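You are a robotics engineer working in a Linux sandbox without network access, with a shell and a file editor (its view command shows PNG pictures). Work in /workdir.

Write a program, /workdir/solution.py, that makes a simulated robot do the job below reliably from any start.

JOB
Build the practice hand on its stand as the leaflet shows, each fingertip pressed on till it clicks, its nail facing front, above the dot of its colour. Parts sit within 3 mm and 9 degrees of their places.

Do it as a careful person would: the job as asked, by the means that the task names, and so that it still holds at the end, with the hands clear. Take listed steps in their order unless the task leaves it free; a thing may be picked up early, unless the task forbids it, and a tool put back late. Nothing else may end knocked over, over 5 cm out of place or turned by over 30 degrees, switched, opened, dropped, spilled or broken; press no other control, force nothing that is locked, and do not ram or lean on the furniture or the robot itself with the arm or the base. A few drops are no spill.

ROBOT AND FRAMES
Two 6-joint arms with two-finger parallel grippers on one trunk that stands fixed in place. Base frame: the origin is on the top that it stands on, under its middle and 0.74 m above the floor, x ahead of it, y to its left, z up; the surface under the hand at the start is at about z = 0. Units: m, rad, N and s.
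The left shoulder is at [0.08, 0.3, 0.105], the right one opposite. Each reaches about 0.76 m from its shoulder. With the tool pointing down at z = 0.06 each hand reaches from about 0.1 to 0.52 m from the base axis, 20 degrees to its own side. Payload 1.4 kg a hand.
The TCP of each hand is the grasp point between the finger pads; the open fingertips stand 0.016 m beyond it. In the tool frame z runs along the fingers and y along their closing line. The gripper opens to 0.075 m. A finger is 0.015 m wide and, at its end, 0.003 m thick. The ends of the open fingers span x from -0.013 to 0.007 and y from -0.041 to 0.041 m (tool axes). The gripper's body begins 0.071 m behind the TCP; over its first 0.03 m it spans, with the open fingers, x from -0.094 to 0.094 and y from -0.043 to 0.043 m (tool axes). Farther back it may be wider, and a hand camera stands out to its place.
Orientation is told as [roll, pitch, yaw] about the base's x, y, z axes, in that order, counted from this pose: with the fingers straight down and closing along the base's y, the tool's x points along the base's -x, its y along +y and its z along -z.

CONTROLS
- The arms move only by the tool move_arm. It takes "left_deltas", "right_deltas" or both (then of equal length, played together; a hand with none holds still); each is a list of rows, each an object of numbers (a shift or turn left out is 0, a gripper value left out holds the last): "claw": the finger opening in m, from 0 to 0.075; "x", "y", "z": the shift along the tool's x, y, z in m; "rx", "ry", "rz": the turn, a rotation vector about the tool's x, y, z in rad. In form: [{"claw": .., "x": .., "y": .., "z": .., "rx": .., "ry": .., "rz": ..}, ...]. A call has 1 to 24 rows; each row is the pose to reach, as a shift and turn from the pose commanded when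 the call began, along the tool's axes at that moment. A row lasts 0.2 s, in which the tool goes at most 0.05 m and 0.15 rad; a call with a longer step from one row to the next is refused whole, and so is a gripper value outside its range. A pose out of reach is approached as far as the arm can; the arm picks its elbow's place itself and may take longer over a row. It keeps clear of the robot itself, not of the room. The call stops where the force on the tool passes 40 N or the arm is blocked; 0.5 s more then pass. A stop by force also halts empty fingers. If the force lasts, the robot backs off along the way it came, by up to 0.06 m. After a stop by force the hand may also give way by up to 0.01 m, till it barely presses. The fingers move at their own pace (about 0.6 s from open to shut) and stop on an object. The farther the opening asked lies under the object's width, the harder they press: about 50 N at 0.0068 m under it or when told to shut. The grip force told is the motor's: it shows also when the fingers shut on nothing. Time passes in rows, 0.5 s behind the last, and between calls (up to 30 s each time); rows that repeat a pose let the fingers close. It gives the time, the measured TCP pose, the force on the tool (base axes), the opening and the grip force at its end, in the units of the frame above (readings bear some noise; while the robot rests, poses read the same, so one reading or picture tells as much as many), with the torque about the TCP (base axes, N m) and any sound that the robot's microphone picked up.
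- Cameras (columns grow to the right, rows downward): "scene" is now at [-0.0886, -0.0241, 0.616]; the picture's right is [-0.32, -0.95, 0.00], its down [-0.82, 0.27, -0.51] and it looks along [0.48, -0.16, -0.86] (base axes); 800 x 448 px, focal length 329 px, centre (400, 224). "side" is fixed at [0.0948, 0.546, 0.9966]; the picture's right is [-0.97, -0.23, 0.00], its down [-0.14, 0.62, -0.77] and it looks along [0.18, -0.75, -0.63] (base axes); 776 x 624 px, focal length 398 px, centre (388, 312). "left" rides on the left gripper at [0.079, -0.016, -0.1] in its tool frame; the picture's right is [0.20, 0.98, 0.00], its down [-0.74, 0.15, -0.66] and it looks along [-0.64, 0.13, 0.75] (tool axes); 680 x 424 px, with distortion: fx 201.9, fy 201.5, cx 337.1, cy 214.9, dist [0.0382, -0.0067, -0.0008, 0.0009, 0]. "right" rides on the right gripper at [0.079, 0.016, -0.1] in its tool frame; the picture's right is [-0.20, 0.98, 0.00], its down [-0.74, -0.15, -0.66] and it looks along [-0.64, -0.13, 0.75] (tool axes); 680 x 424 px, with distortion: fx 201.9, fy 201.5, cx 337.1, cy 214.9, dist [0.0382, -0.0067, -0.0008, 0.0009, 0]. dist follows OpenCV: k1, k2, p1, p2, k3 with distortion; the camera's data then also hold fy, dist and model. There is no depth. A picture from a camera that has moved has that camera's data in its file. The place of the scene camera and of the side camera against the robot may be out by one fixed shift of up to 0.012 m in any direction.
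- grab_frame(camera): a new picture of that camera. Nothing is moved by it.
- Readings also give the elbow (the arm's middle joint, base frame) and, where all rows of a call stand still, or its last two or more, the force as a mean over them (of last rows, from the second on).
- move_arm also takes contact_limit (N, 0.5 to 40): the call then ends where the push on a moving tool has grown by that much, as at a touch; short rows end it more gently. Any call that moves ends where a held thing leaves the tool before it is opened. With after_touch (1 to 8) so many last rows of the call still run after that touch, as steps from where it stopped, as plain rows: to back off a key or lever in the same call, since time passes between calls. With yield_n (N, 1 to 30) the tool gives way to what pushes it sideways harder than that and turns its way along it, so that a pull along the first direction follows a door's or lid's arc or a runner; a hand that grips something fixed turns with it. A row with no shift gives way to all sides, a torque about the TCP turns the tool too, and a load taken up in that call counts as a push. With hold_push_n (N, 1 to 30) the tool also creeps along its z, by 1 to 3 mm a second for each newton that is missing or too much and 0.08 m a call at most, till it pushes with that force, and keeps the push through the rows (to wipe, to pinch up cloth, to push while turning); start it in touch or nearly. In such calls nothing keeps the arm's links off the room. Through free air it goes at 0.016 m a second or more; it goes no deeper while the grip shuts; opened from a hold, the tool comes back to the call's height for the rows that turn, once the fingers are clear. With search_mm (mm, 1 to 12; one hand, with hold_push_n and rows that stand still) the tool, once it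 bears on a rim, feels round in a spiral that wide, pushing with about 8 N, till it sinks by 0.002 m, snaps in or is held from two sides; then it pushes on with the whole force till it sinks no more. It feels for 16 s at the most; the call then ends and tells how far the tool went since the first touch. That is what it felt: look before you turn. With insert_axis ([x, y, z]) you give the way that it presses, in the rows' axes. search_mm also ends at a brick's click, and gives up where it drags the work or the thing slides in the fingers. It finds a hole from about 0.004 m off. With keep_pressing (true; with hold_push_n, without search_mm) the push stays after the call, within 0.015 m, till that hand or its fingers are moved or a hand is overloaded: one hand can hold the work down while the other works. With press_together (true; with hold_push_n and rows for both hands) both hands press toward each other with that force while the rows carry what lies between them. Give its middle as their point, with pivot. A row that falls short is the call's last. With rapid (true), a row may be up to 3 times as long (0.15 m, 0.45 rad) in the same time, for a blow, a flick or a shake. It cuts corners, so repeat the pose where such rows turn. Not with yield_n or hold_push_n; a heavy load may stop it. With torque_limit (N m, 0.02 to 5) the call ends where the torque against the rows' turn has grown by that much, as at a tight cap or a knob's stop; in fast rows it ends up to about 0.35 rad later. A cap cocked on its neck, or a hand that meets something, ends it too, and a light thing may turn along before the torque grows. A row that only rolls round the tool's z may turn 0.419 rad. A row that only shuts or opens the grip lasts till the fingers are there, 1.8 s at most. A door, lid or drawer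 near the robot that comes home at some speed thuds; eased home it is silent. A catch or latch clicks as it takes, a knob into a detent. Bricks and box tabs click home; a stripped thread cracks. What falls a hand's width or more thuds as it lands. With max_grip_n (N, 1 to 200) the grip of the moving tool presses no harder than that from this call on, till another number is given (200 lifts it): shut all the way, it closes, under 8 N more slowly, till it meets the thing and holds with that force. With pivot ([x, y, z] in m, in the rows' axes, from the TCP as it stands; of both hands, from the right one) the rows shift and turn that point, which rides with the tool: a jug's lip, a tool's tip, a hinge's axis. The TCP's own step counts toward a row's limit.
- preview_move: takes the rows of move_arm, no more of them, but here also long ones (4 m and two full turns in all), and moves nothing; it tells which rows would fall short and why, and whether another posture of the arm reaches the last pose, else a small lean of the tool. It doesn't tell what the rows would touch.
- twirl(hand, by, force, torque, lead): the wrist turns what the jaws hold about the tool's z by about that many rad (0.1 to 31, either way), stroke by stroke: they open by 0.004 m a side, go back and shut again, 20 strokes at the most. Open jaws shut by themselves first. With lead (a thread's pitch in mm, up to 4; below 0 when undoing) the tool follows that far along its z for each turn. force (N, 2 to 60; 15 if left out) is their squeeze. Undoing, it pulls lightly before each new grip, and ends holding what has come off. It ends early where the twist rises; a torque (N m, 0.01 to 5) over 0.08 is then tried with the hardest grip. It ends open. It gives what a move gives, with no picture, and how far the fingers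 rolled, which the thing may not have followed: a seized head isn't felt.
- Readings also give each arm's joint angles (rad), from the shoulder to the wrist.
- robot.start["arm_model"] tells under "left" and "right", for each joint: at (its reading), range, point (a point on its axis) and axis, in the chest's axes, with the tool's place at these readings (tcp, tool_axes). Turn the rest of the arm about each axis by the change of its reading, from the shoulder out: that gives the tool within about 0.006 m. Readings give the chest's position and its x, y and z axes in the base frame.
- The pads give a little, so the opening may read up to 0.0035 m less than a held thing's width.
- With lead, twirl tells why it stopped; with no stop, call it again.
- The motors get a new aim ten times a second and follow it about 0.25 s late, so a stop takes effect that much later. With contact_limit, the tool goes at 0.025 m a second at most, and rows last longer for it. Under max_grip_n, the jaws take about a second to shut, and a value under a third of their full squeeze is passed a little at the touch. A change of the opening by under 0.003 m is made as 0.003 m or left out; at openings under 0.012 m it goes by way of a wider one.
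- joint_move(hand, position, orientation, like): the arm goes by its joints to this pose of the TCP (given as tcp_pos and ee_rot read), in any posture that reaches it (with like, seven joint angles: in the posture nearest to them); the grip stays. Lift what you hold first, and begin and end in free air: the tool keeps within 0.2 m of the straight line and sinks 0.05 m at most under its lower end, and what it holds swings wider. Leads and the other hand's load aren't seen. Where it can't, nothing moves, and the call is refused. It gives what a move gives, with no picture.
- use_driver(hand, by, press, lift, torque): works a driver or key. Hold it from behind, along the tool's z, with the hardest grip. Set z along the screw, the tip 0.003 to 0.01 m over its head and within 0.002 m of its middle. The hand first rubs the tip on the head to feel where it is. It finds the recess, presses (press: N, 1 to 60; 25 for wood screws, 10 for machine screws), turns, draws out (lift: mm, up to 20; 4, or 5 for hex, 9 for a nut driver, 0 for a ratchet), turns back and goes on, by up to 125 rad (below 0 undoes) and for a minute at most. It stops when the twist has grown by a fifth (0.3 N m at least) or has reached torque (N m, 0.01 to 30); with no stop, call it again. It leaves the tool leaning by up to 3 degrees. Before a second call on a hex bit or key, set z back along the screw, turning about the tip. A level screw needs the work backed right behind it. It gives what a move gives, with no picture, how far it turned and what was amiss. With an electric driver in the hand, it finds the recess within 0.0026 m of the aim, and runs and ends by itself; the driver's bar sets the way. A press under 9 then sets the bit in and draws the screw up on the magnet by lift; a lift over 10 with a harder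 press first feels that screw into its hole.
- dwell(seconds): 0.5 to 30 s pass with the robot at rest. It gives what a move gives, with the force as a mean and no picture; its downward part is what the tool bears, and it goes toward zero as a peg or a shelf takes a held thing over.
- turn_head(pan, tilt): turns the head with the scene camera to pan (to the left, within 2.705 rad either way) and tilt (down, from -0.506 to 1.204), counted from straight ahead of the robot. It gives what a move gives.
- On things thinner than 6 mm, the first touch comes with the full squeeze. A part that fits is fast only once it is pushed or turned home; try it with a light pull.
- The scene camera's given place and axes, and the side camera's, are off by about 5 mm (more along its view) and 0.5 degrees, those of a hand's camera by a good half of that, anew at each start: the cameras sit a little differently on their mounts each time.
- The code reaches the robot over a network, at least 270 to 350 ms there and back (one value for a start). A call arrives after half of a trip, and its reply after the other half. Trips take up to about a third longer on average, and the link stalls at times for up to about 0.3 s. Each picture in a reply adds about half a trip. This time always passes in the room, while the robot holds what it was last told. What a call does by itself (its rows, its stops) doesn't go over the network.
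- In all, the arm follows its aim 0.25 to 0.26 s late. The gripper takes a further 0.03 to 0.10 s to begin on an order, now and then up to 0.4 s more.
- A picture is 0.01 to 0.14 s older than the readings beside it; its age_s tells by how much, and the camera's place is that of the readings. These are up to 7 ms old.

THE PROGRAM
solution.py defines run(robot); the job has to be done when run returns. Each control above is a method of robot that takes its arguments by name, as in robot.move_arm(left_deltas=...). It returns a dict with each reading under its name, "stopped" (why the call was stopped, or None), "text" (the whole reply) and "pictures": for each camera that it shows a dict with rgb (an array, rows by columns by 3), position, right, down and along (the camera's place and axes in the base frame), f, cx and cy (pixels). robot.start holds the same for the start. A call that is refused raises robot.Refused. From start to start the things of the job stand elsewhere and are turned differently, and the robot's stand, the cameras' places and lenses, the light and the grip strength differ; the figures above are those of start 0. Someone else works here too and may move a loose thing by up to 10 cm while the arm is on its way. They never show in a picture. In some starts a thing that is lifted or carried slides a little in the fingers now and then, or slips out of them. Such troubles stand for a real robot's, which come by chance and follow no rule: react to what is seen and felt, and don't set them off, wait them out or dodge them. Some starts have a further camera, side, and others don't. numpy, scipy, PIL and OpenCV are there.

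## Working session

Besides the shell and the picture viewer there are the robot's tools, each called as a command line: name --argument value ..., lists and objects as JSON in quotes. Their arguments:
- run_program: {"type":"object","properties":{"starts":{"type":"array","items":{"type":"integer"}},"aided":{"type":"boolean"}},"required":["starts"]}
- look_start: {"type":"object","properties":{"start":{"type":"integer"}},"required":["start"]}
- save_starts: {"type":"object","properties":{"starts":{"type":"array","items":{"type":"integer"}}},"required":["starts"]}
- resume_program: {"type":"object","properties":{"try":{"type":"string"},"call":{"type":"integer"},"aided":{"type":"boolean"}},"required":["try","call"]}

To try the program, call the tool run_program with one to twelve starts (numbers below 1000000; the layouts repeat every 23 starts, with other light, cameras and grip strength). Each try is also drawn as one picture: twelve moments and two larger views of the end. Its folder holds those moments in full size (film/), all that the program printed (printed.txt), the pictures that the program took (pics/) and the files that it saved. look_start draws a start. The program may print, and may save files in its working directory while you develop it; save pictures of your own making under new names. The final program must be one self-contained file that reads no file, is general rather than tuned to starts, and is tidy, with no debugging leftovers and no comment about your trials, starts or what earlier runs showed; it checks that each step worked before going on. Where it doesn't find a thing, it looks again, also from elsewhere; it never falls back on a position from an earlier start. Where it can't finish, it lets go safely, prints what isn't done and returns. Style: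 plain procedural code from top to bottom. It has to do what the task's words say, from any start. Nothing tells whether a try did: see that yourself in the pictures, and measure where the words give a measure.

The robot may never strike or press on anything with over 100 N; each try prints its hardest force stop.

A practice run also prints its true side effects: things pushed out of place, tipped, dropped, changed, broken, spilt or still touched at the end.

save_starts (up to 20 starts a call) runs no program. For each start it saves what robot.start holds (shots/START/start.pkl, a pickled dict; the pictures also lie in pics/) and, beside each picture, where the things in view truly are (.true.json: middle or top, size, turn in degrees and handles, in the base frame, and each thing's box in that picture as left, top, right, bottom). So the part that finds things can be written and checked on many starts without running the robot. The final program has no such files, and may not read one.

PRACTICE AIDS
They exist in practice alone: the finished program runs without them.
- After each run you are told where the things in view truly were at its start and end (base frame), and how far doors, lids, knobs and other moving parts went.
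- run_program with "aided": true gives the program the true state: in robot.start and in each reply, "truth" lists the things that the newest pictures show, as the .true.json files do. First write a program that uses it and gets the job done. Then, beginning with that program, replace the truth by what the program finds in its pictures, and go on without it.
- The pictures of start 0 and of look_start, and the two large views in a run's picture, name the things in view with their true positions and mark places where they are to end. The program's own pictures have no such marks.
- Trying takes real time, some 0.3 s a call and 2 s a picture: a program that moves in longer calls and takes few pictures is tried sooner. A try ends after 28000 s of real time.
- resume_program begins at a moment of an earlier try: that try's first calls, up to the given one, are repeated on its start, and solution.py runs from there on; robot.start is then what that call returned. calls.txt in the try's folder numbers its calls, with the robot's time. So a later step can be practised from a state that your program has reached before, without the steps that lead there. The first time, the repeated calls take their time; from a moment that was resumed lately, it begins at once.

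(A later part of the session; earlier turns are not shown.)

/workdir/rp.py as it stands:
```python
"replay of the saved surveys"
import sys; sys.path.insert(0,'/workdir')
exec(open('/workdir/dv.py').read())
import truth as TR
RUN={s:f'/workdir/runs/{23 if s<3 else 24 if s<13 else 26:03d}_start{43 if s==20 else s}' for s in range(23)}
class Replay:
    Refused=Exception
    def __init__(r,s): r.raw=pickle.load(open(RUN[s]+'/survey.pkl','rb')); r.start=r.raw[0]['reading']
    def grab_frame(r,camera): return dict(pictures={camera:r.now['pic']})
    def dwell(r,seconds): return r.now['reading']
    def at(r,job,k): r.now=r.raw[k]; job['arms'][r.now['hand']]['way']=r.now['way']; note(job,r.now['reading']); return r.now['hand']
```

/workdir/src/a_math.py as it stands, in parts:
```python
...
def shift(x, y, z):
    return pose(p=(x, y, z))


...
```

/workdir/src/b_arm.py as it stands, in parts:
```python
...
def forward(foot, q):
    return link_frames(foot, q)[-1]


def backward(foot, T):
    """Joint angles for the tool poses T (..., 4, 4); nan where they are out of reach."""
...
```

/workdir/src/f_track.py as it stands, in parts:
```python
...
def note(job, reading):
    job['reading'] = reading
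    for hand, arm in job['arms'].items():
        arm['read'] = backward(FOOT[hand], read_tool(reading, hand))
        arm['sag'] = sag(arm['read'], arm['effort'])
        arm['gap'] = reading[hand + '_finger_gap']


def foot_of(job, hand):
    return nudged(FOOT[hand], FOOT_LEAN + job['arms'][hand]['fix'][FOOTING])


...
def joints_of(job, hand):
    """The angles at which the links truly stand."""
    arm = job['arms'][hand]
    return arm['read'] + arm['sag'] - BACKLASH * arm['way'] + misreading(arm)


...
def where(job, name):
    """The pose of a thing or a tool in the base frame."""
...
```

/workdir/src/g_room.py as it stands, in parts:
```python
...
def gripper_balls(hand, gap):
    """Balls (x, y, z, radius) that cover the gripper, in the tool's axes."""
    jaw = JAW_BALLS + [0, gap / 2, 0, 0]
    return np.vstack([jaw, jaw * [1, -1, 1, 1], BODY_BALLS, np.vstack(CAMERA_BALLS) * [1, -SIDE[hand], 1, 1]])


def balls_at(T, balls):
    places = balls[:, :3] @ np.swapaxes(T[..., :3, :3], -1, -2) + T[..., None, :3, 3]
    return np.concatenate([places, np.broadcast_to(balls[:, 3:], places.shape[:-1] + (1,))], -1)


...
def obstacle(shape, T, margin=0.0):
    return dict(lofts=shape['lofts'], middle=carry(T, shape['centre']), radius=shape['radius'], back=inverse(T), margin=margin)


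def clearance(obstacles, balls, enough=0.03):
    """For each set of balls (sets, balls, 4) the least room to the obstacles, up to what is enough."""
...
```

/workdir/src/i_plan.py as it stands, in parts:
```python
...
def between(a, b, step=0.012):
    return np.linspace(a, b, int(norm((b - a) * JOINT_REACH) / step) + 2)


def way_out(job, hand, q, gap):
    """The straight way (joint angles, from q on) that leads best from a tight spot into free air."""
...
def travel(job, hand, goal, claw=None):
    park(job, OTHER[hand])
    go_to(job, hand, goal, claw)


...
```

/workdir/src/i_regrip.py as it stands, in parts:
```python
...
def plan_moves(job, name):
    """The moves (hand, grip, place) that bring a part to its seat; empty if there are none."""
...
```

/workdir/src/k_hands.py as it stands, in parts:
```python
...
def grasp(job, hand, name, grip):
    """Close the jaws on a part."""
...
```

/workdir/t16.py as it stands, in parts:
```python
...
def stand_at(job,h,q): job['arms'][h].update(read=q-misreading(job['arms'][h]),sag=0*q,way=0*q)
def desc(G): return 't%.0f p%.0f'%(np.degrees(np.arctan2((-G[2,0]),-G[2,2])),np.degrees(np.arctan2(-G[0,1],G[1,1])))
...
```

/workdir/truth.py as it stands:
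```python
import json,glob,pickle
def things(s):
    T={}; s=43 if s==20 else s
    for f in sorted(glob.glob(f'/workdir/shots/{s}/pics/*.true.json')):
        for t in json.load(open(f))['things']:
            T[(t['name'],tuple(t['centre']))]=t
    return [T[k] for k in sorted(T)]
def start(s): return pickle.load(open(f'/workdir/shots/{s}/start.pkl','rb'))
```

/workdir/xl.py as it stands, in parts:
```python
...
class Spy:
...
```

```bash
cd /workdir; grep -v '^  look\|^    trim' runs/028_start2/log.txt | cut -c1-170 | sed -n 1,200p
```

```text
SURVEY missing ['thumb'] cpu 13 call 36
IDENT thumb [ 0.015 -0.141  0.027] 4 tilt 1 cpu 27 call 48
CHECKPOINT survey call 50
PLAN wrist R t55 p180 SEAT 1.1 cpu 33 call 50
   grasped F 1 0 1 gap 35.7 of 35.5
   land 0.0 0.0 : 0.0 -0.3 -6.3 18.4 -11.2 -19.0 F 1 1 -1 gap 35.7
   push 4.7 2N : -1.5 0.1 0.3 5.0 -0.8 -14.0 F 1 5 7 gap 35.7
RESULT wrist SEAT True 0.0 -0.2 -0.1 4.7 1.9 -24.5 cpu 35 call 88
PLAN palm R t45 p180 SEAT 1.1 cpu 35 call 88
   grasped F -6 2 -0 gap 30.0 of 30.5
   land 0.0 0.0 : -0.0 0.2 -4.1 26.8 -9.9 -6.4 F 1 0 -0 gap 30.0
   push 10.9 2N : -0.5 -0.2 6.2 7.0 -4.3 -5.2 F 6 3 5 gap 30.0
   push 1.2 2N : -1.0 0.0 0.5 4.9 -2.3 -3.0 F 4 4 8 gap 30.0
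RESULT palm SEAT True 0.1 -0.3 -0.0 -7.6 -4.1 -12.5 cpu 37 call 120
PLAN thumb R t15 p-30 SEAT 2.6 cpu 39 call 120
   grasped F 0 0 0 gap 19.8 of 20.5
   search thumb False
   land 0.0 0.0 : -0.2 0.1 -2.2 -0.3 5.4 19.9 F -1 -1 0 gap 19.8
   push 6.8 2N : -1.1 0.9 3.5 6.6 3.9 16.9 F 4 0 4 gap 19.8
   push -1.5 2N : -0.9 -0.6 -0.0 -4.2 5.9 17.3 F 4 1 6 gap 19.8
RESULT thumb SEAT True -0.1 -0.1 -0.0 2.6 -8.7 1.4 cpu 43 call 158
PLAN little finger R t30 p-105 SEAT 1.3 cpu 45 call 158
   grasped F -0 -2 0 gap 14.1 of 14.5
   land 0.0 0.0 : 0.1 0.4 -2.3 15.3 -4.6 3.2 F -1 1 -0 gap 14.1
   push 6.7 2N : 1.5 1.5 0.9 20.8 -6.7 3.8 F 7 1 4 gap 14.1
RESULT little finger SEAT True 0.1 0.0 -0.0 -4.9 5.1 5.4 cpu 47 call 187
PLAN ring finger R t30 p-165 SEAT 1.5 cpu 49 call 187
   grasped F -0 -2 -0 gap 15.6 of 16.0
   land 0.0 0.0 : 0.2 -0.1 -3.1 21.5 -16.4 -6.1 F 0 0 1 gap 15.6
   push 5.9 2N : -0.5 0.4 -0.5 13.7 -10.7 -6.7 F 7 2 5 gap 15.6
RESULT ring finger SEAT True 0.0 0.0 -0.0 -6.0 4.8 -0.9 cpu 51 call 220
PLAN index finger R t20 p-90 SEAT 0.8 cpu 53 call 220
   grasped F -1 1 0 gap 17.1 of 17.5
   land 0.0 0.0 : -0.6 0.0 -3.4 12.8 -1.5 0.9 F 0 -0 1 gap 16.7
   push 5.6 2N : -0.6 0.7 1.2 11.8 -3.8 1.5 F 7 -0 4 gap 16.7
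   push -2.0 2N : -0.2 0.2 -0.2 -7.1 3.1 3.3 F 6 1 6 gap 16.7
RESULT index finger SEAT True 0.2 -0.1 0.0 -3.1 4.9 1.2 cpu 56 call 254
PLAN long finger R t35 p15 SEAT 1.9 cpu 57 call 254
   grasped F -2 -1 0 gap 15.2 of 16.0
   search long finger False
   land 0.0 0.0 : 0.6 0.2 -1.6 -6.7 0.1 -22.9 F -2 -0 -1 gap 15.2
   push 7.4 2N : 1.3 -0.9 5.3 -0.7 -2.0 -13.5 F 5 2 4 gap 15.2
   push 0.3 2N : 1.3 -0.7 -0.1 1.4 -3.5 -10.3 F 5 2 6 gap 15.2
RESULT long finger SEAT True 0.0 -0.0 -0.0 0.2 0.6 -0.7 cpu 61 call 289
PLAN red tip R t45 p-90 SEAT 3.3 cpu 62 call 289
CHECKPOINT tips call 289
   grasped F -1 2 0 gap 18.2 of 19.0
   land 0.0 0.0 : -0.2 -0.4 -2.7 9.2 2.9 9.2 F -2 -0 -1 gap 18.2
   push 1.3 2N : -0.1 -1.4 4.6 -12.1 8.1 8.4 F 3 0 7 gap 18.2
   push 2.6 6N : 0.8 -1.2 3.8 -11.4 4.3 9.2 F 2 0 7 gap 18.2
   push 1.8 9N : 3.3 -0.6 2.7 -11.5 -9.0 18.8 F 1 1 9 gap 18.2
   push 0.7 12N : 5.3 0.9 0.9 -4.9 -14.6 19.9 F 1 1 13 gap 18.2
   push -1.1 15N : 5.6 0.7 -2.4 0.0 -17.4 23.0 F 1 2 16 gap 18.2
   push -4.4 18N : 5.8 1.4 -5.0 3.2 -17.8 23.0 F 0 3 20 gap 18.2
   ! call 321 move_arm None ['heard: snap']
   push -7.0 21N : 6.0 1.6 -7.0 3.2 -18.2 25.0 F 1 2 24 gap 18.2
RESULT red tip SEAT True 0.1 -0.1 0.2 -1.9 -22.9 -17.1 cpu 65 call 325
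PLAN blue tip R t20 p-90 SEAT 2.6 cpu 66 call 325
   grasped F -0 0 0 gap 14.4 of 15.0
   land 0.0 0.0 : -0.8 -0.2 -2.2 21.3 -6.2 12.6 F -2 1 -2 gap 14.4
   push 1.8 2N : -0.3 -0.5 5.7 -10.1 13.0 11.6 F 6 0 9 gap 14.4
   push 3.7 6N : -0.4 -0.6 5.7 -11.7 13.4 11.9 F 2 0 6 gap 14.4
   push 3.7 9N : -0.2 -0.6 5.7 -10.7 12.5 10.8 F 3 -0 8 gap 14.4
   push 3.7 12N : -0.5 -1.0 5.0 -12.1 11.7 11.7 F 2 0 9 gap 14.4
   push 3.0 15N : -0.5 -1.0 3.9 -11.1 12.2 12.9 F 1 0 12 gap 14.4
   ! call 357 move_arm None ['heard: snap']
   push 1.9 18N : 0.1 -0.7 0.6 -4.9 9.8 14.2 F 1 -1 14 gap 14.4
RESULT blue tip SEAT True -0.1 -0.2 0.2 6.9 3.7 1.4 cpu 68 call 361
PLAN teal tip R t25 p-90 SEAT 2.7 cpu 69 call 361
   grasped F 0 -0 -0 gap 15.2 of 16.0
   land 0.0 0.0 : -0.3 -1.9 -3.0 8.6 5.1 -2.4 F -1 -1 -1 gap 15.2
   push 1.0 2N : -0.4 -1.7 5.5 -15.2 16.3 -1.8 F 6 1 8 gap 15.2
   push 3.5 6N : -0.3 -2.1 5.5 -16.3 16.0 -2.1 F 2 2 6 gap 15.2
   push 3.5 9N : -0.4 -2.4 5.0 -17.8 15.2 -0.7 F 2 1 8 gap 15.2
   push 3.0 12N : -0.4 -1.9 3.3 -15.0 14.0 -1.5 F 4 1 13 gap 15.2
   ! call 395 move_arm None ['heard: snap']
   push 1.3 15N : 0.2 -1.2 0.1 -9.0 9.8 -2.0 F 2 2 14 gap 15.2
RESULT teal tip SEAT True -0.0 -0.1 0.1 2.1 2.4 4.7 cpu 71 call 399
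PLAN pink tip R t20 p-90 SEAT 2.7 cpu 72 call 399
   grasped F -0 0 0 gap 15.2 of 16.0
   land 0.0 0.0 : -0.6 -0.9 -2.4 5.1 -7.3 -1.6 F -2 1 -1 gap 15.2
   push 1.6 2N : -0.0 -0.8 5.2 -15.8 0.7 1.5 F 5 1 9 gap 15.2
   push 3.2 6N : 0.0 -0.8 5.0 -17.3 0.8 0.7 F 3 0 8 gap 15.2
   push 3.0 9N : -0.1 -0.7 4.5 -16.6 -0.7 1.6 F 3 1 10 gap 15.2
   push 2.5 12N : -0.6 -1.0 4.2 -18.0 -0.2 1.8 F 3 1 13 gap 15.2
   push 2.2 15N : 0.7 -1.1 2.8 -16.9 -1.0 2.3 F 3 1 17 gap 15.2
   ! call 433 move_arm None ['heard: snap']
   push 0.8 18N : 1.0 -0.6 0.1 -11.7 -2.8 3.1 F 2 1 18 gap 15.2
RESULT pink tip SEAT True -0.0 -0.0 0.1 -0.8 -0.6 2.9 cpu 75 call 437
PLAN yellow tip R t30 p-90 SEAT 2.6 cpu 76 call 437
   grasped F -1 1 0 gap 15.2 of 16.0
   land 0.0 0.0 : 0.4 -0.6 -1.5 16.7 0.8 15.2 F -1 -1 -0 gap 15.2
   push 2.5 2N : -0.8 -0.5 6.3 -19.0 14.2 11.4 F 4 1 7 gap 15.2
   push wiggle 1.5 : -0.6 -0.3 5.9 -19.7 13.3 5.2 F 2 -0 5 gap 15.2
   push 3.9 6N : -0.8 -0.2 5.9 -20.3 12.3 4.3 F 2 0 7 gap 15.2
   push 3.9 9N : -0.7 -0.8 6.1 -21.7 14.4 6.4 F 1 -0 9 gap 15.2
   push 4.1 12N : -0.0 -1.0 5.4 -21.4 13.0 5.9 F 1 -0 11 gap 15.2
   push 3.4 15N : 0.6 0.3 4.5 -14.7 11.8 7.2 F 2 -0 14 gap 15.2
   push 2.5 18N : 0.4 0.3 4.2 -15.7 11.2 6.5 F 1 -0 17 gap 15.2
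   ! call 474 move_arm None ['heard: snap']
   push 2.2 21N : 0.1 1.6 -0.6 -6.0 5.7 5.2 F 1 1 19 gap 15.2
RESULT yellow tip SEAT True -0.1 -0.1 0.2 5.8 8.0 8.3 cpu 79 call 478
END cpu 79 call 478
```

```bash
cd /workdir; grep -v '^  look\|^    trim' runs/028_start19/log.txt | cut -c1-170 | tail -50
```

```text
   grasped F -2 0 0 gap 15.8 of 16.5
   land 0.0 0.0 : 0.2 1.0 -3.6 -15.2 3.2 3.7 F -1 -1 -1 gap 15.8
   push 5.4 2N : -0.1 -1.6 3.2 -3.6 0.7 1.7 F 4 2 5 gap 15.8
   push -1.8 2N : 0.2 -0.9 -0.5 4.2 -3.8 0.9 F 3 1 6 gap 15.8
RESULT ring finger SEAT True 0.0 0.0 -0.0 -0.4 1.9 2.5 cpu 46 call 227
PLAN index finger R t35 p90 SEAT 0.8 cpu 48 call 227
   grasped F -1 1 0 gap 16.8 of 17.5
   search index finger False
   land 0.0 0.0 : 0.6 0.7 -4.9 -24.9 15.0 -1.1 F -0 2 0 gap 16.8
   push 4.1 2N : -1.4 -1.8 1.4 -10.0 7.6 0.1 F 2 1 5 gap 16.8
   push -2.0 2N : -0.1 0.0 -0.7 3.3 -0.6 1.1 F 2 -0 6 gap 16.8
RESULT index finger SEAT True -0.0 0.0 -0.1 -6.5 2.0 -0.1 cpu 51 call 263
PLAN long finger R t35 p15 SEAT 1.7 cpu 52 call 263
   grasped F -2 1 0 gap 14.9 of 16.0
   search long finger False
   land 0.0 0.0 : 2.9 -1.2 -3.0 -10.1 1.1 -8.1 F -2 0 0 gap 14.9
   push 6.0 2N : 1.5 -1.6 4.3 -6.8 0.3 -2.9 F 3 3 5 gap 14.9
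   push -0.7 2N : 1.7 -1.0 -0.5 4.2 -2.9 -3.6 F 2 1 6 gap 14.9
RESULT long finger SEAT True 0.0 0.0 -0.0 -2.8 1.9 -0.3 cpu 56 call 303
PLAN red tip R t-0 p90 pup > L t40 p180 SEAT 5.5 cpu 60 call 303
CHECKPOINT tips call 303
   grasped F -1 1 -0 gap 17.8 of 19.0
RESULT red tip pup False -0.1 -1.3 1.2 21.4 -2.0 -17.9 cpu 61 call 330
PLAN red tip L t40 p180 SEAT 2.4 cpu 63 call 330
   search red tip False
Traceback (most recent call last):
  File "<string>", line 60, in run
  File "solution.py", line 8, in run
    job=new_job(Spy(robot)); get_ready(job); survey(job); checkpoint(job,'survey'); build(job)
                                                                                    ~~~~~^^^^^
  File "/workdir/src/m_run.py", line 49, in build
    move_part(job, moves[0][0], name, *moves[0][1:])
    ~~~~~~~~~^^^^^^^^^^^^^^^^^^^^^^^^^^^^^^^^^^^^^^^
  File "solution.py", line 5, in move_part
    _mp(job,hand,name,grip,place)
    ~~~^^^^^^^^^^^^^^^^^^^^^^^^^^
  File "/workdir/src/m_run.py", line 32, in move_part
    grasp(job, hand, name, grip)
    ~~~~~^^^^^^^^^^^^^^^^^^^^^^^
  File "<string>", line 45, in g
  File "/workdir/src/k_hands.py", line 38, in grasp
    make_sure(job, hand, name)
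    ~~~~~~~~~^^^^^^^^^^^^^^^^^
  File "/workdir/src/k_hands.py", line 27, in make_sure
    require(thing['on'] == hand or min(support(view, root), support(view, name) + 0.1) > 0.25, f'the {name} is not where it was')
    ~~~~~~~^^^^^^^^^^^^^^^^^^^^^^^^^^^^^^^^^^^^^^^^^^^^^^^^^^^^^^^^^^^^^^^^^^^^^^^^^^^^^^^^^^^^^^^^^^^^^^^^^^^^^^^^^^^^^^^^^^^^^^
  File "/workdir/src/h_move.py", line 14, in require
    raise RuntimeError(trouble)
RuntimeError: the red tip is not where it was
END cpu 64 call 337
```

View /workdir/runs/028_start2/film.png

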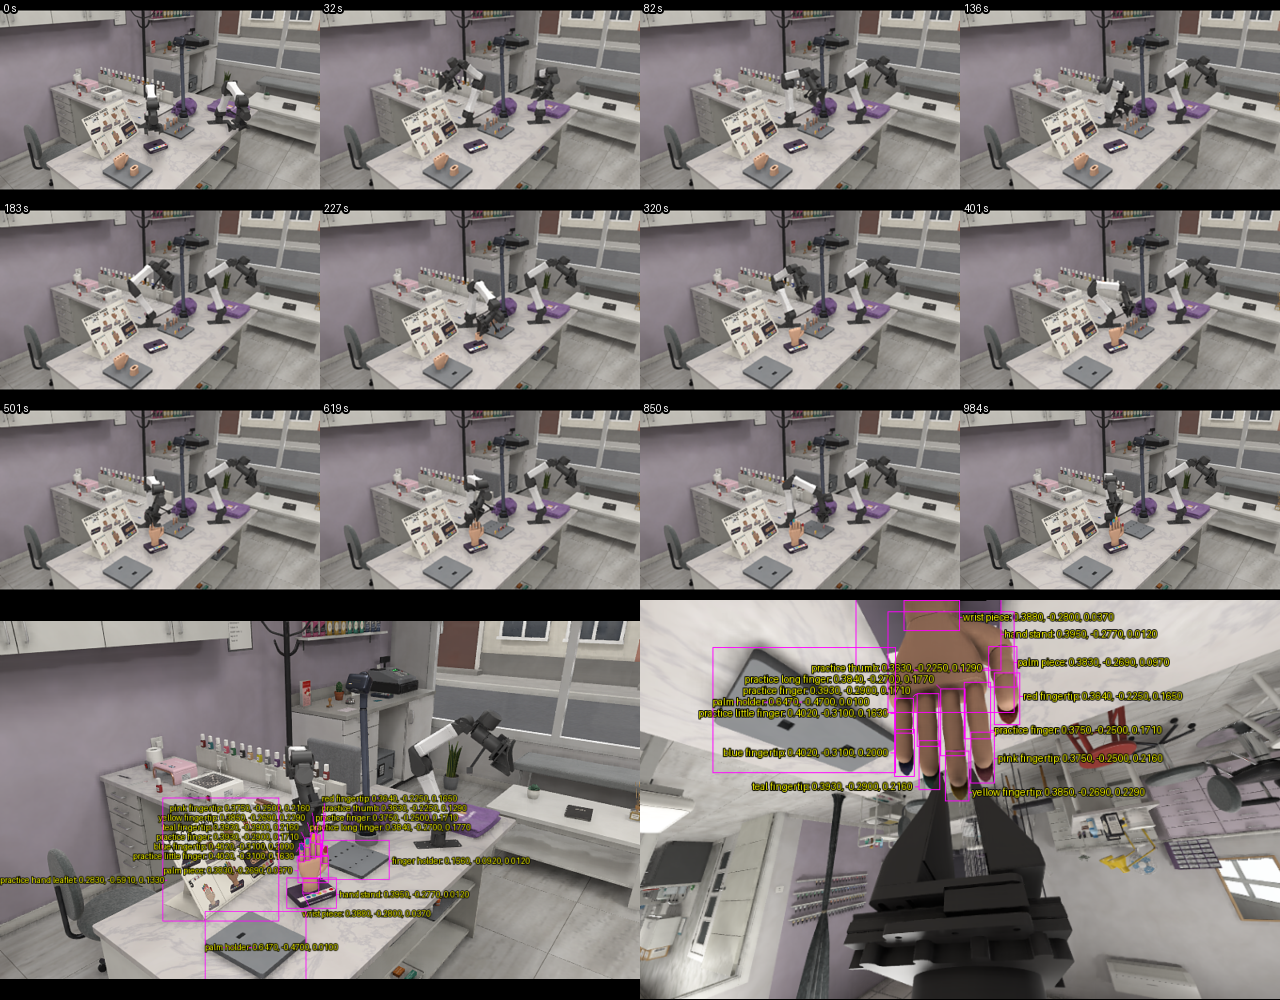

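```bash
cd /workdir; export OMP_NUM_THREADS=1; ls runs/028_start2/views | tail -2; tail -22 runs/028_start19/log.txt | head -1; grep -n 'look' runs/028_start19/log.txt | tail -12; cat > zv.py <<'E'
"zv.py run out zoom x y w h n... : raw crops of saved views"
import sys,pickle,cv2,numpy as np
r,out,z,x,y,w,h=sys.argv[1],sys.argv[2],*map(int,sys.argv[3:8]); ims=[]
for n in sys.argv[8:]:
    d=pickle.load(open(f'/workdir/runs/{r}/views/{int(n):03d}.pkl','rb')); im=cv2.imdecode(d['pic']['rgb'],1)[y:y+h,x:x+w,::-1]
    im=(255*(im/255.)**.75).astype(np.uint8)
    im=cv2.resize(im,None,fx=z,fy=z,interpolation=cv2.INTER_CUBIC); cv2.putText(im,f"{n} {d['tag']}",(5,20),0,.55,(0,0,255),2); ims.append(im)
k=max(1,1500//(w*z))
while len(ims)%k and len(ims)>k: ims.append(ims[0]*0)
cv2.imwrite(out,np.vstack([np.hstack(ims[i:i+k]) for i in range(0,len(ims),k)]))
E
cat > tv.py <<'E'
"tv.py run out n... : tile of drawn views"
import sys,cv2,numpy as np
r,out=sys.argv[1:3]; ims=[cv2.resize(cv2.imread(f'/workdir/runs/{r}/views/{int(n):03d}.jpg'),None,fx=.6,fy=.6,interpolation=cv2.INTER_AREA) for n in sys.argv[3:]]
k=min(3,len(ims))
while len(ims)%k: ims.append(ims[0]*0)
cv2.imwrite(out,np.vstack([np.hstack(ims[i:i+k]) for i in range(0,len(ims),k)]))
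E
N=$(ls runs/028_start2/views | tail -1 | cut -c1-3); python zv.py 028_start2 v/a.png 4 250 20 180 200 $((10#$N-4)) $((10#$N))
```

```text
120.jpg
120.pkl
    job=new_job(Spy(robot)); get_ready(job); survey(job); checkpoint(job,'survey'); build(job)
142:  look 69 land leae 70 sta 90 finr 96 wri 76 pal 73 thu 69 ind 73 lonf 32 redi 71 pint 56 yelw 77 teat 61 blut 62 | -0.0 -0.0 0.0 -0.6 -1.1 2.0
147:  look 70 let_go? leae 70 sta 94 finr 95 wri 75 pal 72 thu 72 ind 74 redi 71 pint 62 yelw 80 teat 57 blut 68 
151:  look 71 grasp? leae 43 sta 91 finr 86 wri 77 redi 57 pint 59 yelw 65 teat 71 blut 45 
152:  look 72 grasp? sta 86 finr 86 redi 56 pint 67 yelw 74 teat 78 blut 42 
154:  look 73 grasp sta 92 finr 87 redi 44 pint 62 yelw 75 teat 79 blut 44 
156:  look 74 grasp sta 87 finr 88 redi 54 pint 63 yelw 75 teat 79 blut 44 | 0.3 -0.1 -0.0 4.7 -7.6 -10.7
158:  look 75 lift? sta 88 finr 83 redi 62 pint 67 yelw 71 teat 77 blut 45 | 0.2 -0.0 0.1 3.9 -6.1 -4.0
159:  look 76 carry_over? palh 61 redi 67 | 0.0 -0.0 0.1 2.6 -1.2 7.7
160:  look 77 carry_over? palh 72 redi 68 | -0.0 -0.1 0.1 0.9 -0.1 7.6
161:  look 78 set_down palh 80 redi 70 | 0.0 -0.0 0.1 1.6 -1.7 3.4
163:  look 79 let_go? palh 79 redi 56 
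166:  look 80 grasp? leae 31 sta 62 palh 71 redi 0 
```

View /workdir/v/a.png

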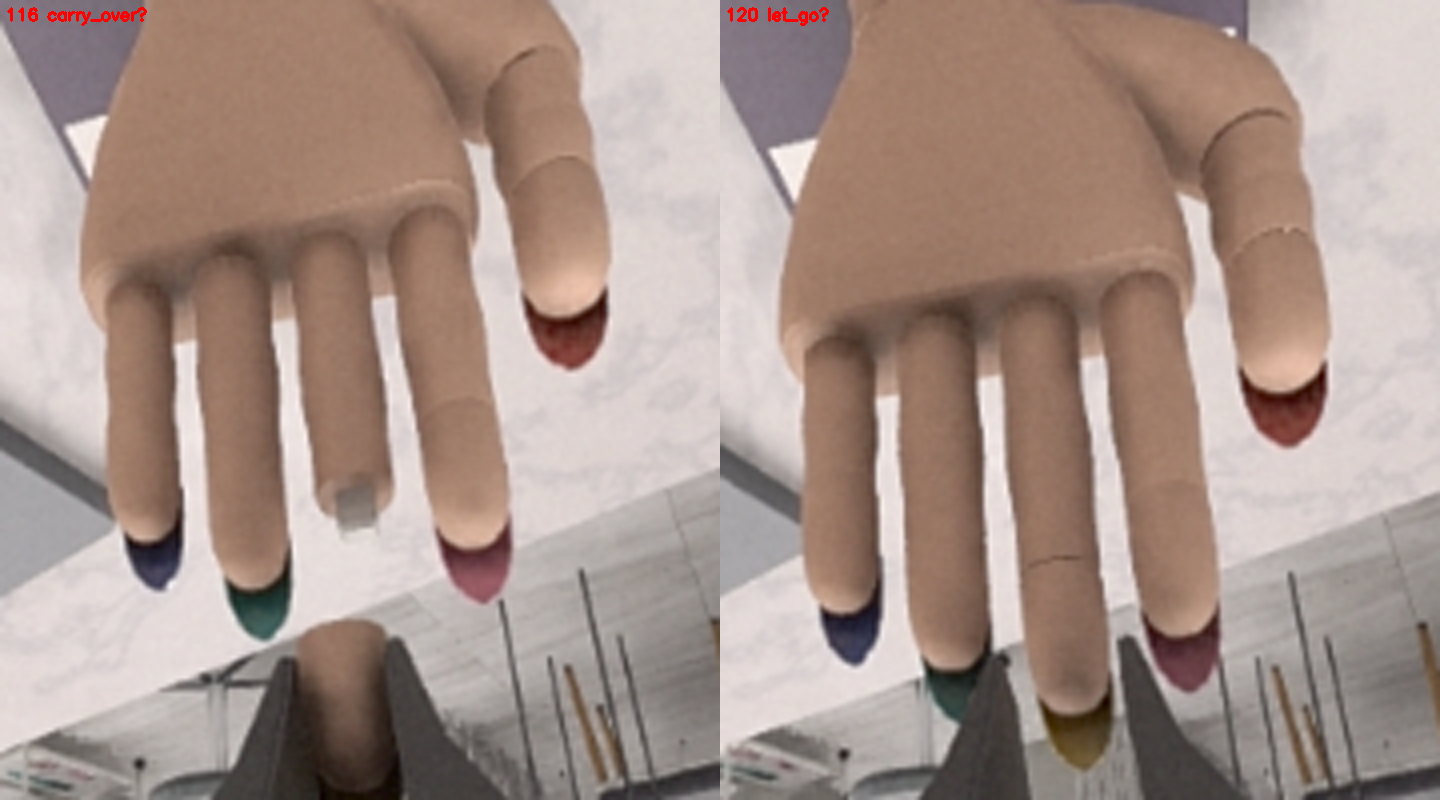

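```bash
cd /workdir; python zv.py 028_start19 v/a.png 2 180 40 240 240 78 79 80; sed -n 150,168p runs/028_start19/log.txt | cut -c1-150; sed -n 326,338p runs/028_start19/calls.txt | cut -c1-200
```

```text
CHECKPOINT tips call 303
  look 71 grasp? leae 43 sta 91 finr 86 wri 77 redi 57 pint 59 yelw 65 teat 71 blut 45 
  look 72 grasp? sta 86 finr 86 redi 56 pint 67 yelw 74 teat 78 blut 42 
    trim 1 0.7 -0.1 -2.1 -4.4 3.2 1.2
  look 73 grasp sta 92 finr 87 redi 44 pint 62 yelw 75 teat 79 blut 44 
    trim 0 -0.8 -0.2 -0.2 0.3 -2.2 -3.0
  look 74 grasp sta 87 finr 88 redi 54 pint 63 yelw 75 teat 79 blut 44 | 0.3 -0.1 -0.0 4.7 -7.6 -10.7
   grasped F -1 1 -0 gap 17.8 of 19.0
  look 75 lift? sta 88 finr 83 redi 62 pint 67 yelw 71 teat 77 blut 45 | 0.2 -0.0 0.1 3.9 -6.1 -4.0
  look 76 carry_over? palh 61 redi 67 | 0.0 -0.0 0.1 2.6 -1.2 7.7
  look 77 carry_over? palh 72 redi 68 | -0.0 -0.1 0.1 0.9 -0.1 7.6
  look 78 set_down palh 80 redi 70 | 0.0 -0.0 0.1 1.6 -1.7 3.4
    trim 0 -0.6 -0.9 1.9 -2.2 -1.0 3.1
  look 79 let_go? palh 79 redi 56 
RESULT red tip pup False -0.1 -1.3 1.2 21.4 -2.0 -17.9 cpu 61 call 330
PLAN red tip L t40 p180 SEAT 2.4 cpu 63 call 330
  look 80 grasp? leae 31 sta 62 palh 71 redi 0 
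   search red tip False
Traceback (most recent call last):
326 692.9 s move_arm
327 694.1 s move_arm
328 695.6 s move_arm
329 698.0 s move_arm
330 698.4 s grab_frame
331 702.8 s move_arm
332 708.5 s move_arm
333 714.4 s move_arm
334 716.0 s move_arm
335 721.7 s move_arm
336 725.8 s move_arm
337 726.1 s grab_frame
```

View /workdir/v/a.png

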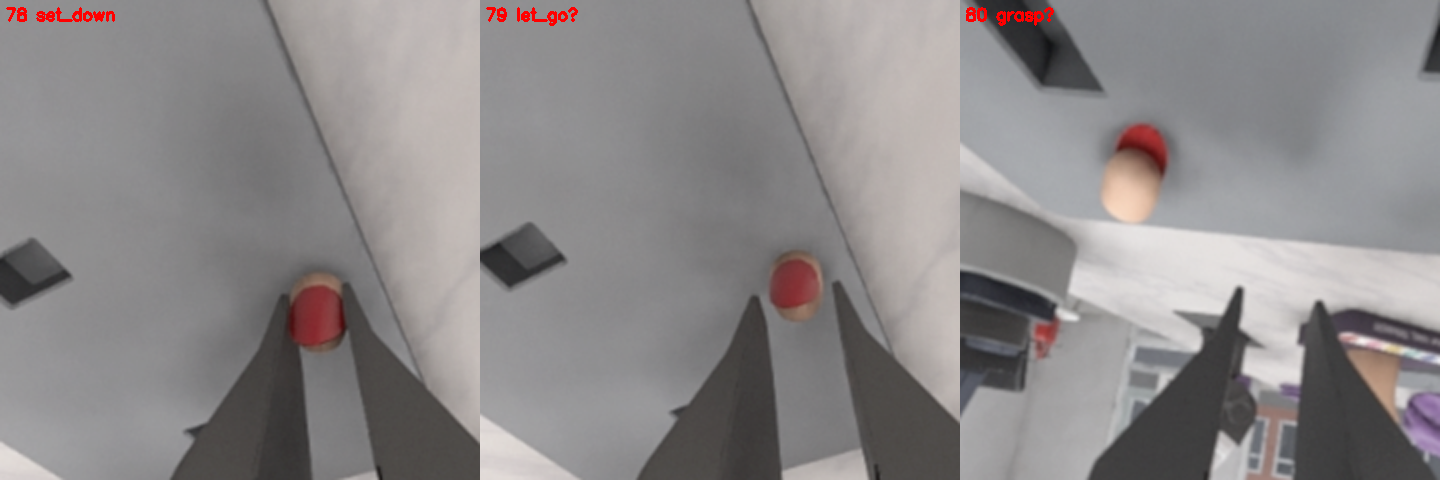

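```bash
cd /workdir; export OMP_NUM_THREADS=1 OPENBLAS_NUM_THREADS=1; cat > t21.py <<'E'
exec(open('/workdir/t16.py').read().split("if __name__")[0])
job=pickle.load(open('runs/028_start19/views/079.pkl','rb'))['state']
print(where(job,'red tip')[:3,3], where(job,'palm holder')[:3,3])
tip=[obstacle(SHAPES['red tip'],where(job,'red tip'))]
def follow(job,hand,path,claw=None,stride=1):
    path=np.array([joints_of(job,hand),*path]); d=np.vstack([between(a,b,.004) for a,b in zip(path,path[1:])])
    T=forward(foot_of(job,hand),d); c=clearance(tip,balls_at(T,gripper_balls(hand,job['arms'][hand]['gap'])),.2)
    print(hand,len(path),'min',c.min(),'first',c[:12]); print(forward(foot_of(job,hand),path)[:6,:3,3]); stand_at(job,hand,path[-1])
P=plan_moves(job,'red tip'); h,g,p=P[0]; print(h,desc(g['tool']))
claw=g['width']+2*SLACK
travel(job,h,way_out(job,h,backward(foot_of(job,h),where(job,'red tip')@g['tool']@shift(0,0,-BACK_OFF)),claw)[-1],claw)
j2=pickle.load(open('runs/028_start19/views/080.pkl','rb'))
print(where(j2['pre'],'left')[:3,3],where(j2['state'],'left')[:3,3],where(j2['state'],'red tip')[:3,3])
E
python t21.py
```

```text
[0.229 0.053 0.021] [0.24  0.131 0.02 ]
left t40 p180
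right 6 min 0.003899690558382767 first [0.004 0.004 0.005 0.006 0.006 0.006 0.008 0.011 0.012 0.012 0.012 0.013]
[[0.229 0.053 0.06 ]
 [0.229 0.053 0.067]
 [0.229 0.053 0.074]
 [0.229 0.053 0.081]
 [0.229 0.053 0.088]
 [0.229 0.053 0.095]]
right 26 min 0.025488889467170383 first [0.025 0.026 0.027 0.029 0.03  0.031 0.032 0.034 0.035 0.037 0.039 0.041]
[[ 0.229  0.053  0.095]
 [ 0.259  0.036  0.11 ]
 [ 0.286  0.016  0.125]
 [ 0.311 -0.007  0.14 ]
 [ 0.334 -0.032  0.154]
 [ 0.353 -0.059  0.168]]
left 20 min 0.04048508331445412 first [0.2 0.2 0.2 0.2 0.2 0.2 0.2 0.2 0.2 0.2 0.2 0.2]
[[0.218 0.488 0.389]
 [0.242 0.479 0.372]
 [0.265 0.467 0.354]
 [0.286 0.451 0.337]
 [0.306 0.433 0.319]
 [0.323 0.412 0.301]]
[0.247 0.09  0.079] [0.247 0.091 0.079] [0.229 0.053 0.021]
```

```bash
cd /workdir; cp solution.py old/stub_full.py; cat > solution.py <<'E'
exec(open('/workdir/xl.py').read())
@logged
def run(robot):
    job=pickle.load(open('/workdir/runs/028_start19/views/079.pkl','rb'))['state']; job['robot']=Spy(robot); note(job,robot.dwell(seconds=.5))
    global send
    _s=send
    def tr():
        for cam in('scene',):
            r=robot.grab_frame(camera=cam)
            print('TRUTH',[(t['centre'],t['tilt']) for t in r.get('truth',[]) if t['name']=='red fingertip'],[where(job,h)[:3,3] for h in HANDS])
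    def send(job,hand,aims,*a,**k):
        for i in range(0,len(aims),8): _s(job,hand,aims[i:i+8],*a,**k); tr()
    tr()
    P=plan_moves(job,'red tip'); grasp(job,P[0][0],'red tip',P[0][1])
E
```

```text
(no output)
```

resume_program --try "028_start19" --call 330 --aided true

```text
start 19: the program ran to its end; ended at 734 s after 19 calls; force stops 0; side effects: none; picture: runs/029_start19/film.png
truly, at the start (base frame, m): hand stand middle [0.269, -0.214, 0.012], turned 143.0 degrees; practice little finger middle [0.355, -0.475, 0.033], turned -90.0 degrees; wrist piece middle [0.178, 0.144, 0.033], turned -98.0 degrees; palm piece middle [0.282, 0.128, 0.055], turned -98.0 degrees; practice finger middle [0.355, -0.397, 0.041], turned -90.0 degrees; practice long finger middle [0.355, -0.514, 0.047], turned -90.0 degrees; practice finger middle [0.355, -0.553, 0.041], turned -90.0 degrees; practice thumb middle [0.441, -0.42, 0.027], turned 160.0 degrees; blue fingertip middle [0.255, -0.436, 0.034], turned -90.0 degrees; yellow fingertip middle [0.255, -0.397, 0.034], turned -90.0 degrees; pink fingertip middle [0.255, -0.514, 0.034], turned -90.0 degrees; red fingertip middle [0.255, -0.475, 0.034], turned -90.0 degrees; finger holder middle [0.305, -0.475, 0.012], turned -90.0 degrees; palm holder middle [0.233, 0.136, 0.01], turned -98.0 degrees; practice hand leaflet middle [0.513, 0.013, 0.133], turned -93.0 degrees; purple t-shirt middle [0.449, -0.806, 0.046], its own corners (two of the hem, then the upper outer ends) [[0.547, -0.849, 0.002], [0.515, -0.83, 0.002], [0.545, -0.767, 0.031], [0.544, -0.78, 0.004]], the middle of its top edge [0.39, -0.785, 0.079], 12% lying open
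truly, at the end (base frame, m): hand stand middle [0.269, -0.214, 0.012], turned 143.0 degrees; practice little finger middle [0.29, -0.24, 0.163], turned -37.0 degrees; wrist piece middle [0.264, -0.221, 0.037], turned 142.0 degrees; palm piece middle [0.253, -0.213, 0.097], turned 143.0 degrees; practice finger middle [0.273, -0.227, 0.171], turned -35.0 degrees; practice long finger middle [0.255, -0.214, 0.177], turned -38.0 degrees; practice finger middle [0.237, -0.201, 0.171], turned -35.0 degrees; practice thumb middle [0.215, -0.184, 0.129], turned 143.0 degrees; blue fingertip middle [0.255, -0.436, 0.034], turned -90.0 degrees; yellow fingertip middle [0.255, -0.397, 0.034], turned -90.0 degrees; pink fingertip middle [0.255, -0.514, 0.034], turned -90.0 degrees; red fingertip middle [0.182, 0.103, 0.029], turned 139.0 degrees; palm holder middle [0.233, 0.136, 0.01], turned -98.0 degrees; practice hand leaflet middle [0.513, 0.013, 0.133], turned -93.0 degrees; finger holder middle [0.305, -0.475, 0.012], turned -90.0 degrees
```

```bash
cd /workdir; cat runs/029_start19/log.txt | cut -c1-200 | head -20; cat runs/029_start19/printed.txt | head
```

```text
TRUTH [([0.222, 0.058, 0.038], 0)] [array([0.218, 0.488, 0.388]), array([0.229, 0.053, 0.06 ])]
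PLAN red tip L t40 p180 SEAT 2.4 cpu 2 call 0
TRUTH [([0.222, 0.058, 0.038], 0)] [array([0.218, 0.488, 0.388]), array([0.229, 0.053, 0.093])]
TRUTH [([0.222, 0.058, 0.038], 0)] [array([0.218, 0.488, 0.388]), array([ 0.394, -0.148,  0.207])]
TRUTH [([0.222, 0.058, 0.038], 0)] [array([0.218, 0.488, 0.388]), array([ 0.362, -0.379,  0.304])]
TRUTH [([0.222, 0.058, 0.038], 0)] [array([0.218, 0.488, 0.388]), array([ 0.201, -0.49 ,  0.386])]
TRUTH [([0.222, 0.058, 0.038], 0)] [array([0.218, 0.488, 0.388]), array([ 0.206, -0.49 ,  0.383])]
TRUTH [([0.222, 0.058, 0.038], 0)] [array([0.355, 0.338, 0.245]), array([ 0.207, -0.49 ,  0.383])]
TRUTH [([0.222, 0.058, 0.038], 0)] [array([0.296, 0.128, 0.11 ]), array([ 0.207, -0.491,  0.383])]
TRUTH [([0.182, 0.103, 0.029], 92)] [array([0.248, 0.09 , 0.08 ]), array([ 0.207, -0.49 ,  0.384])]
  look 1 grasp? leae 31 sta 63 palh 74 redi 0 
   search red tip False
Traceback (most recent call last):
  File "<string>", line 60, in run
  File "solution.py", line 14, in run
    P=plan_moves(job,'red tip'); grasp(job,P[0][0],'red tip',P[0][1])
                                 ~~~~~^^^^^^^^^^^^^^^^^^^^^^^^^^^^^^^
  File "<string>", line 45, in g
  File "/workdir/src/k_hands.py", line 38, in grasp
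    make_sure(job, hand, name)
```

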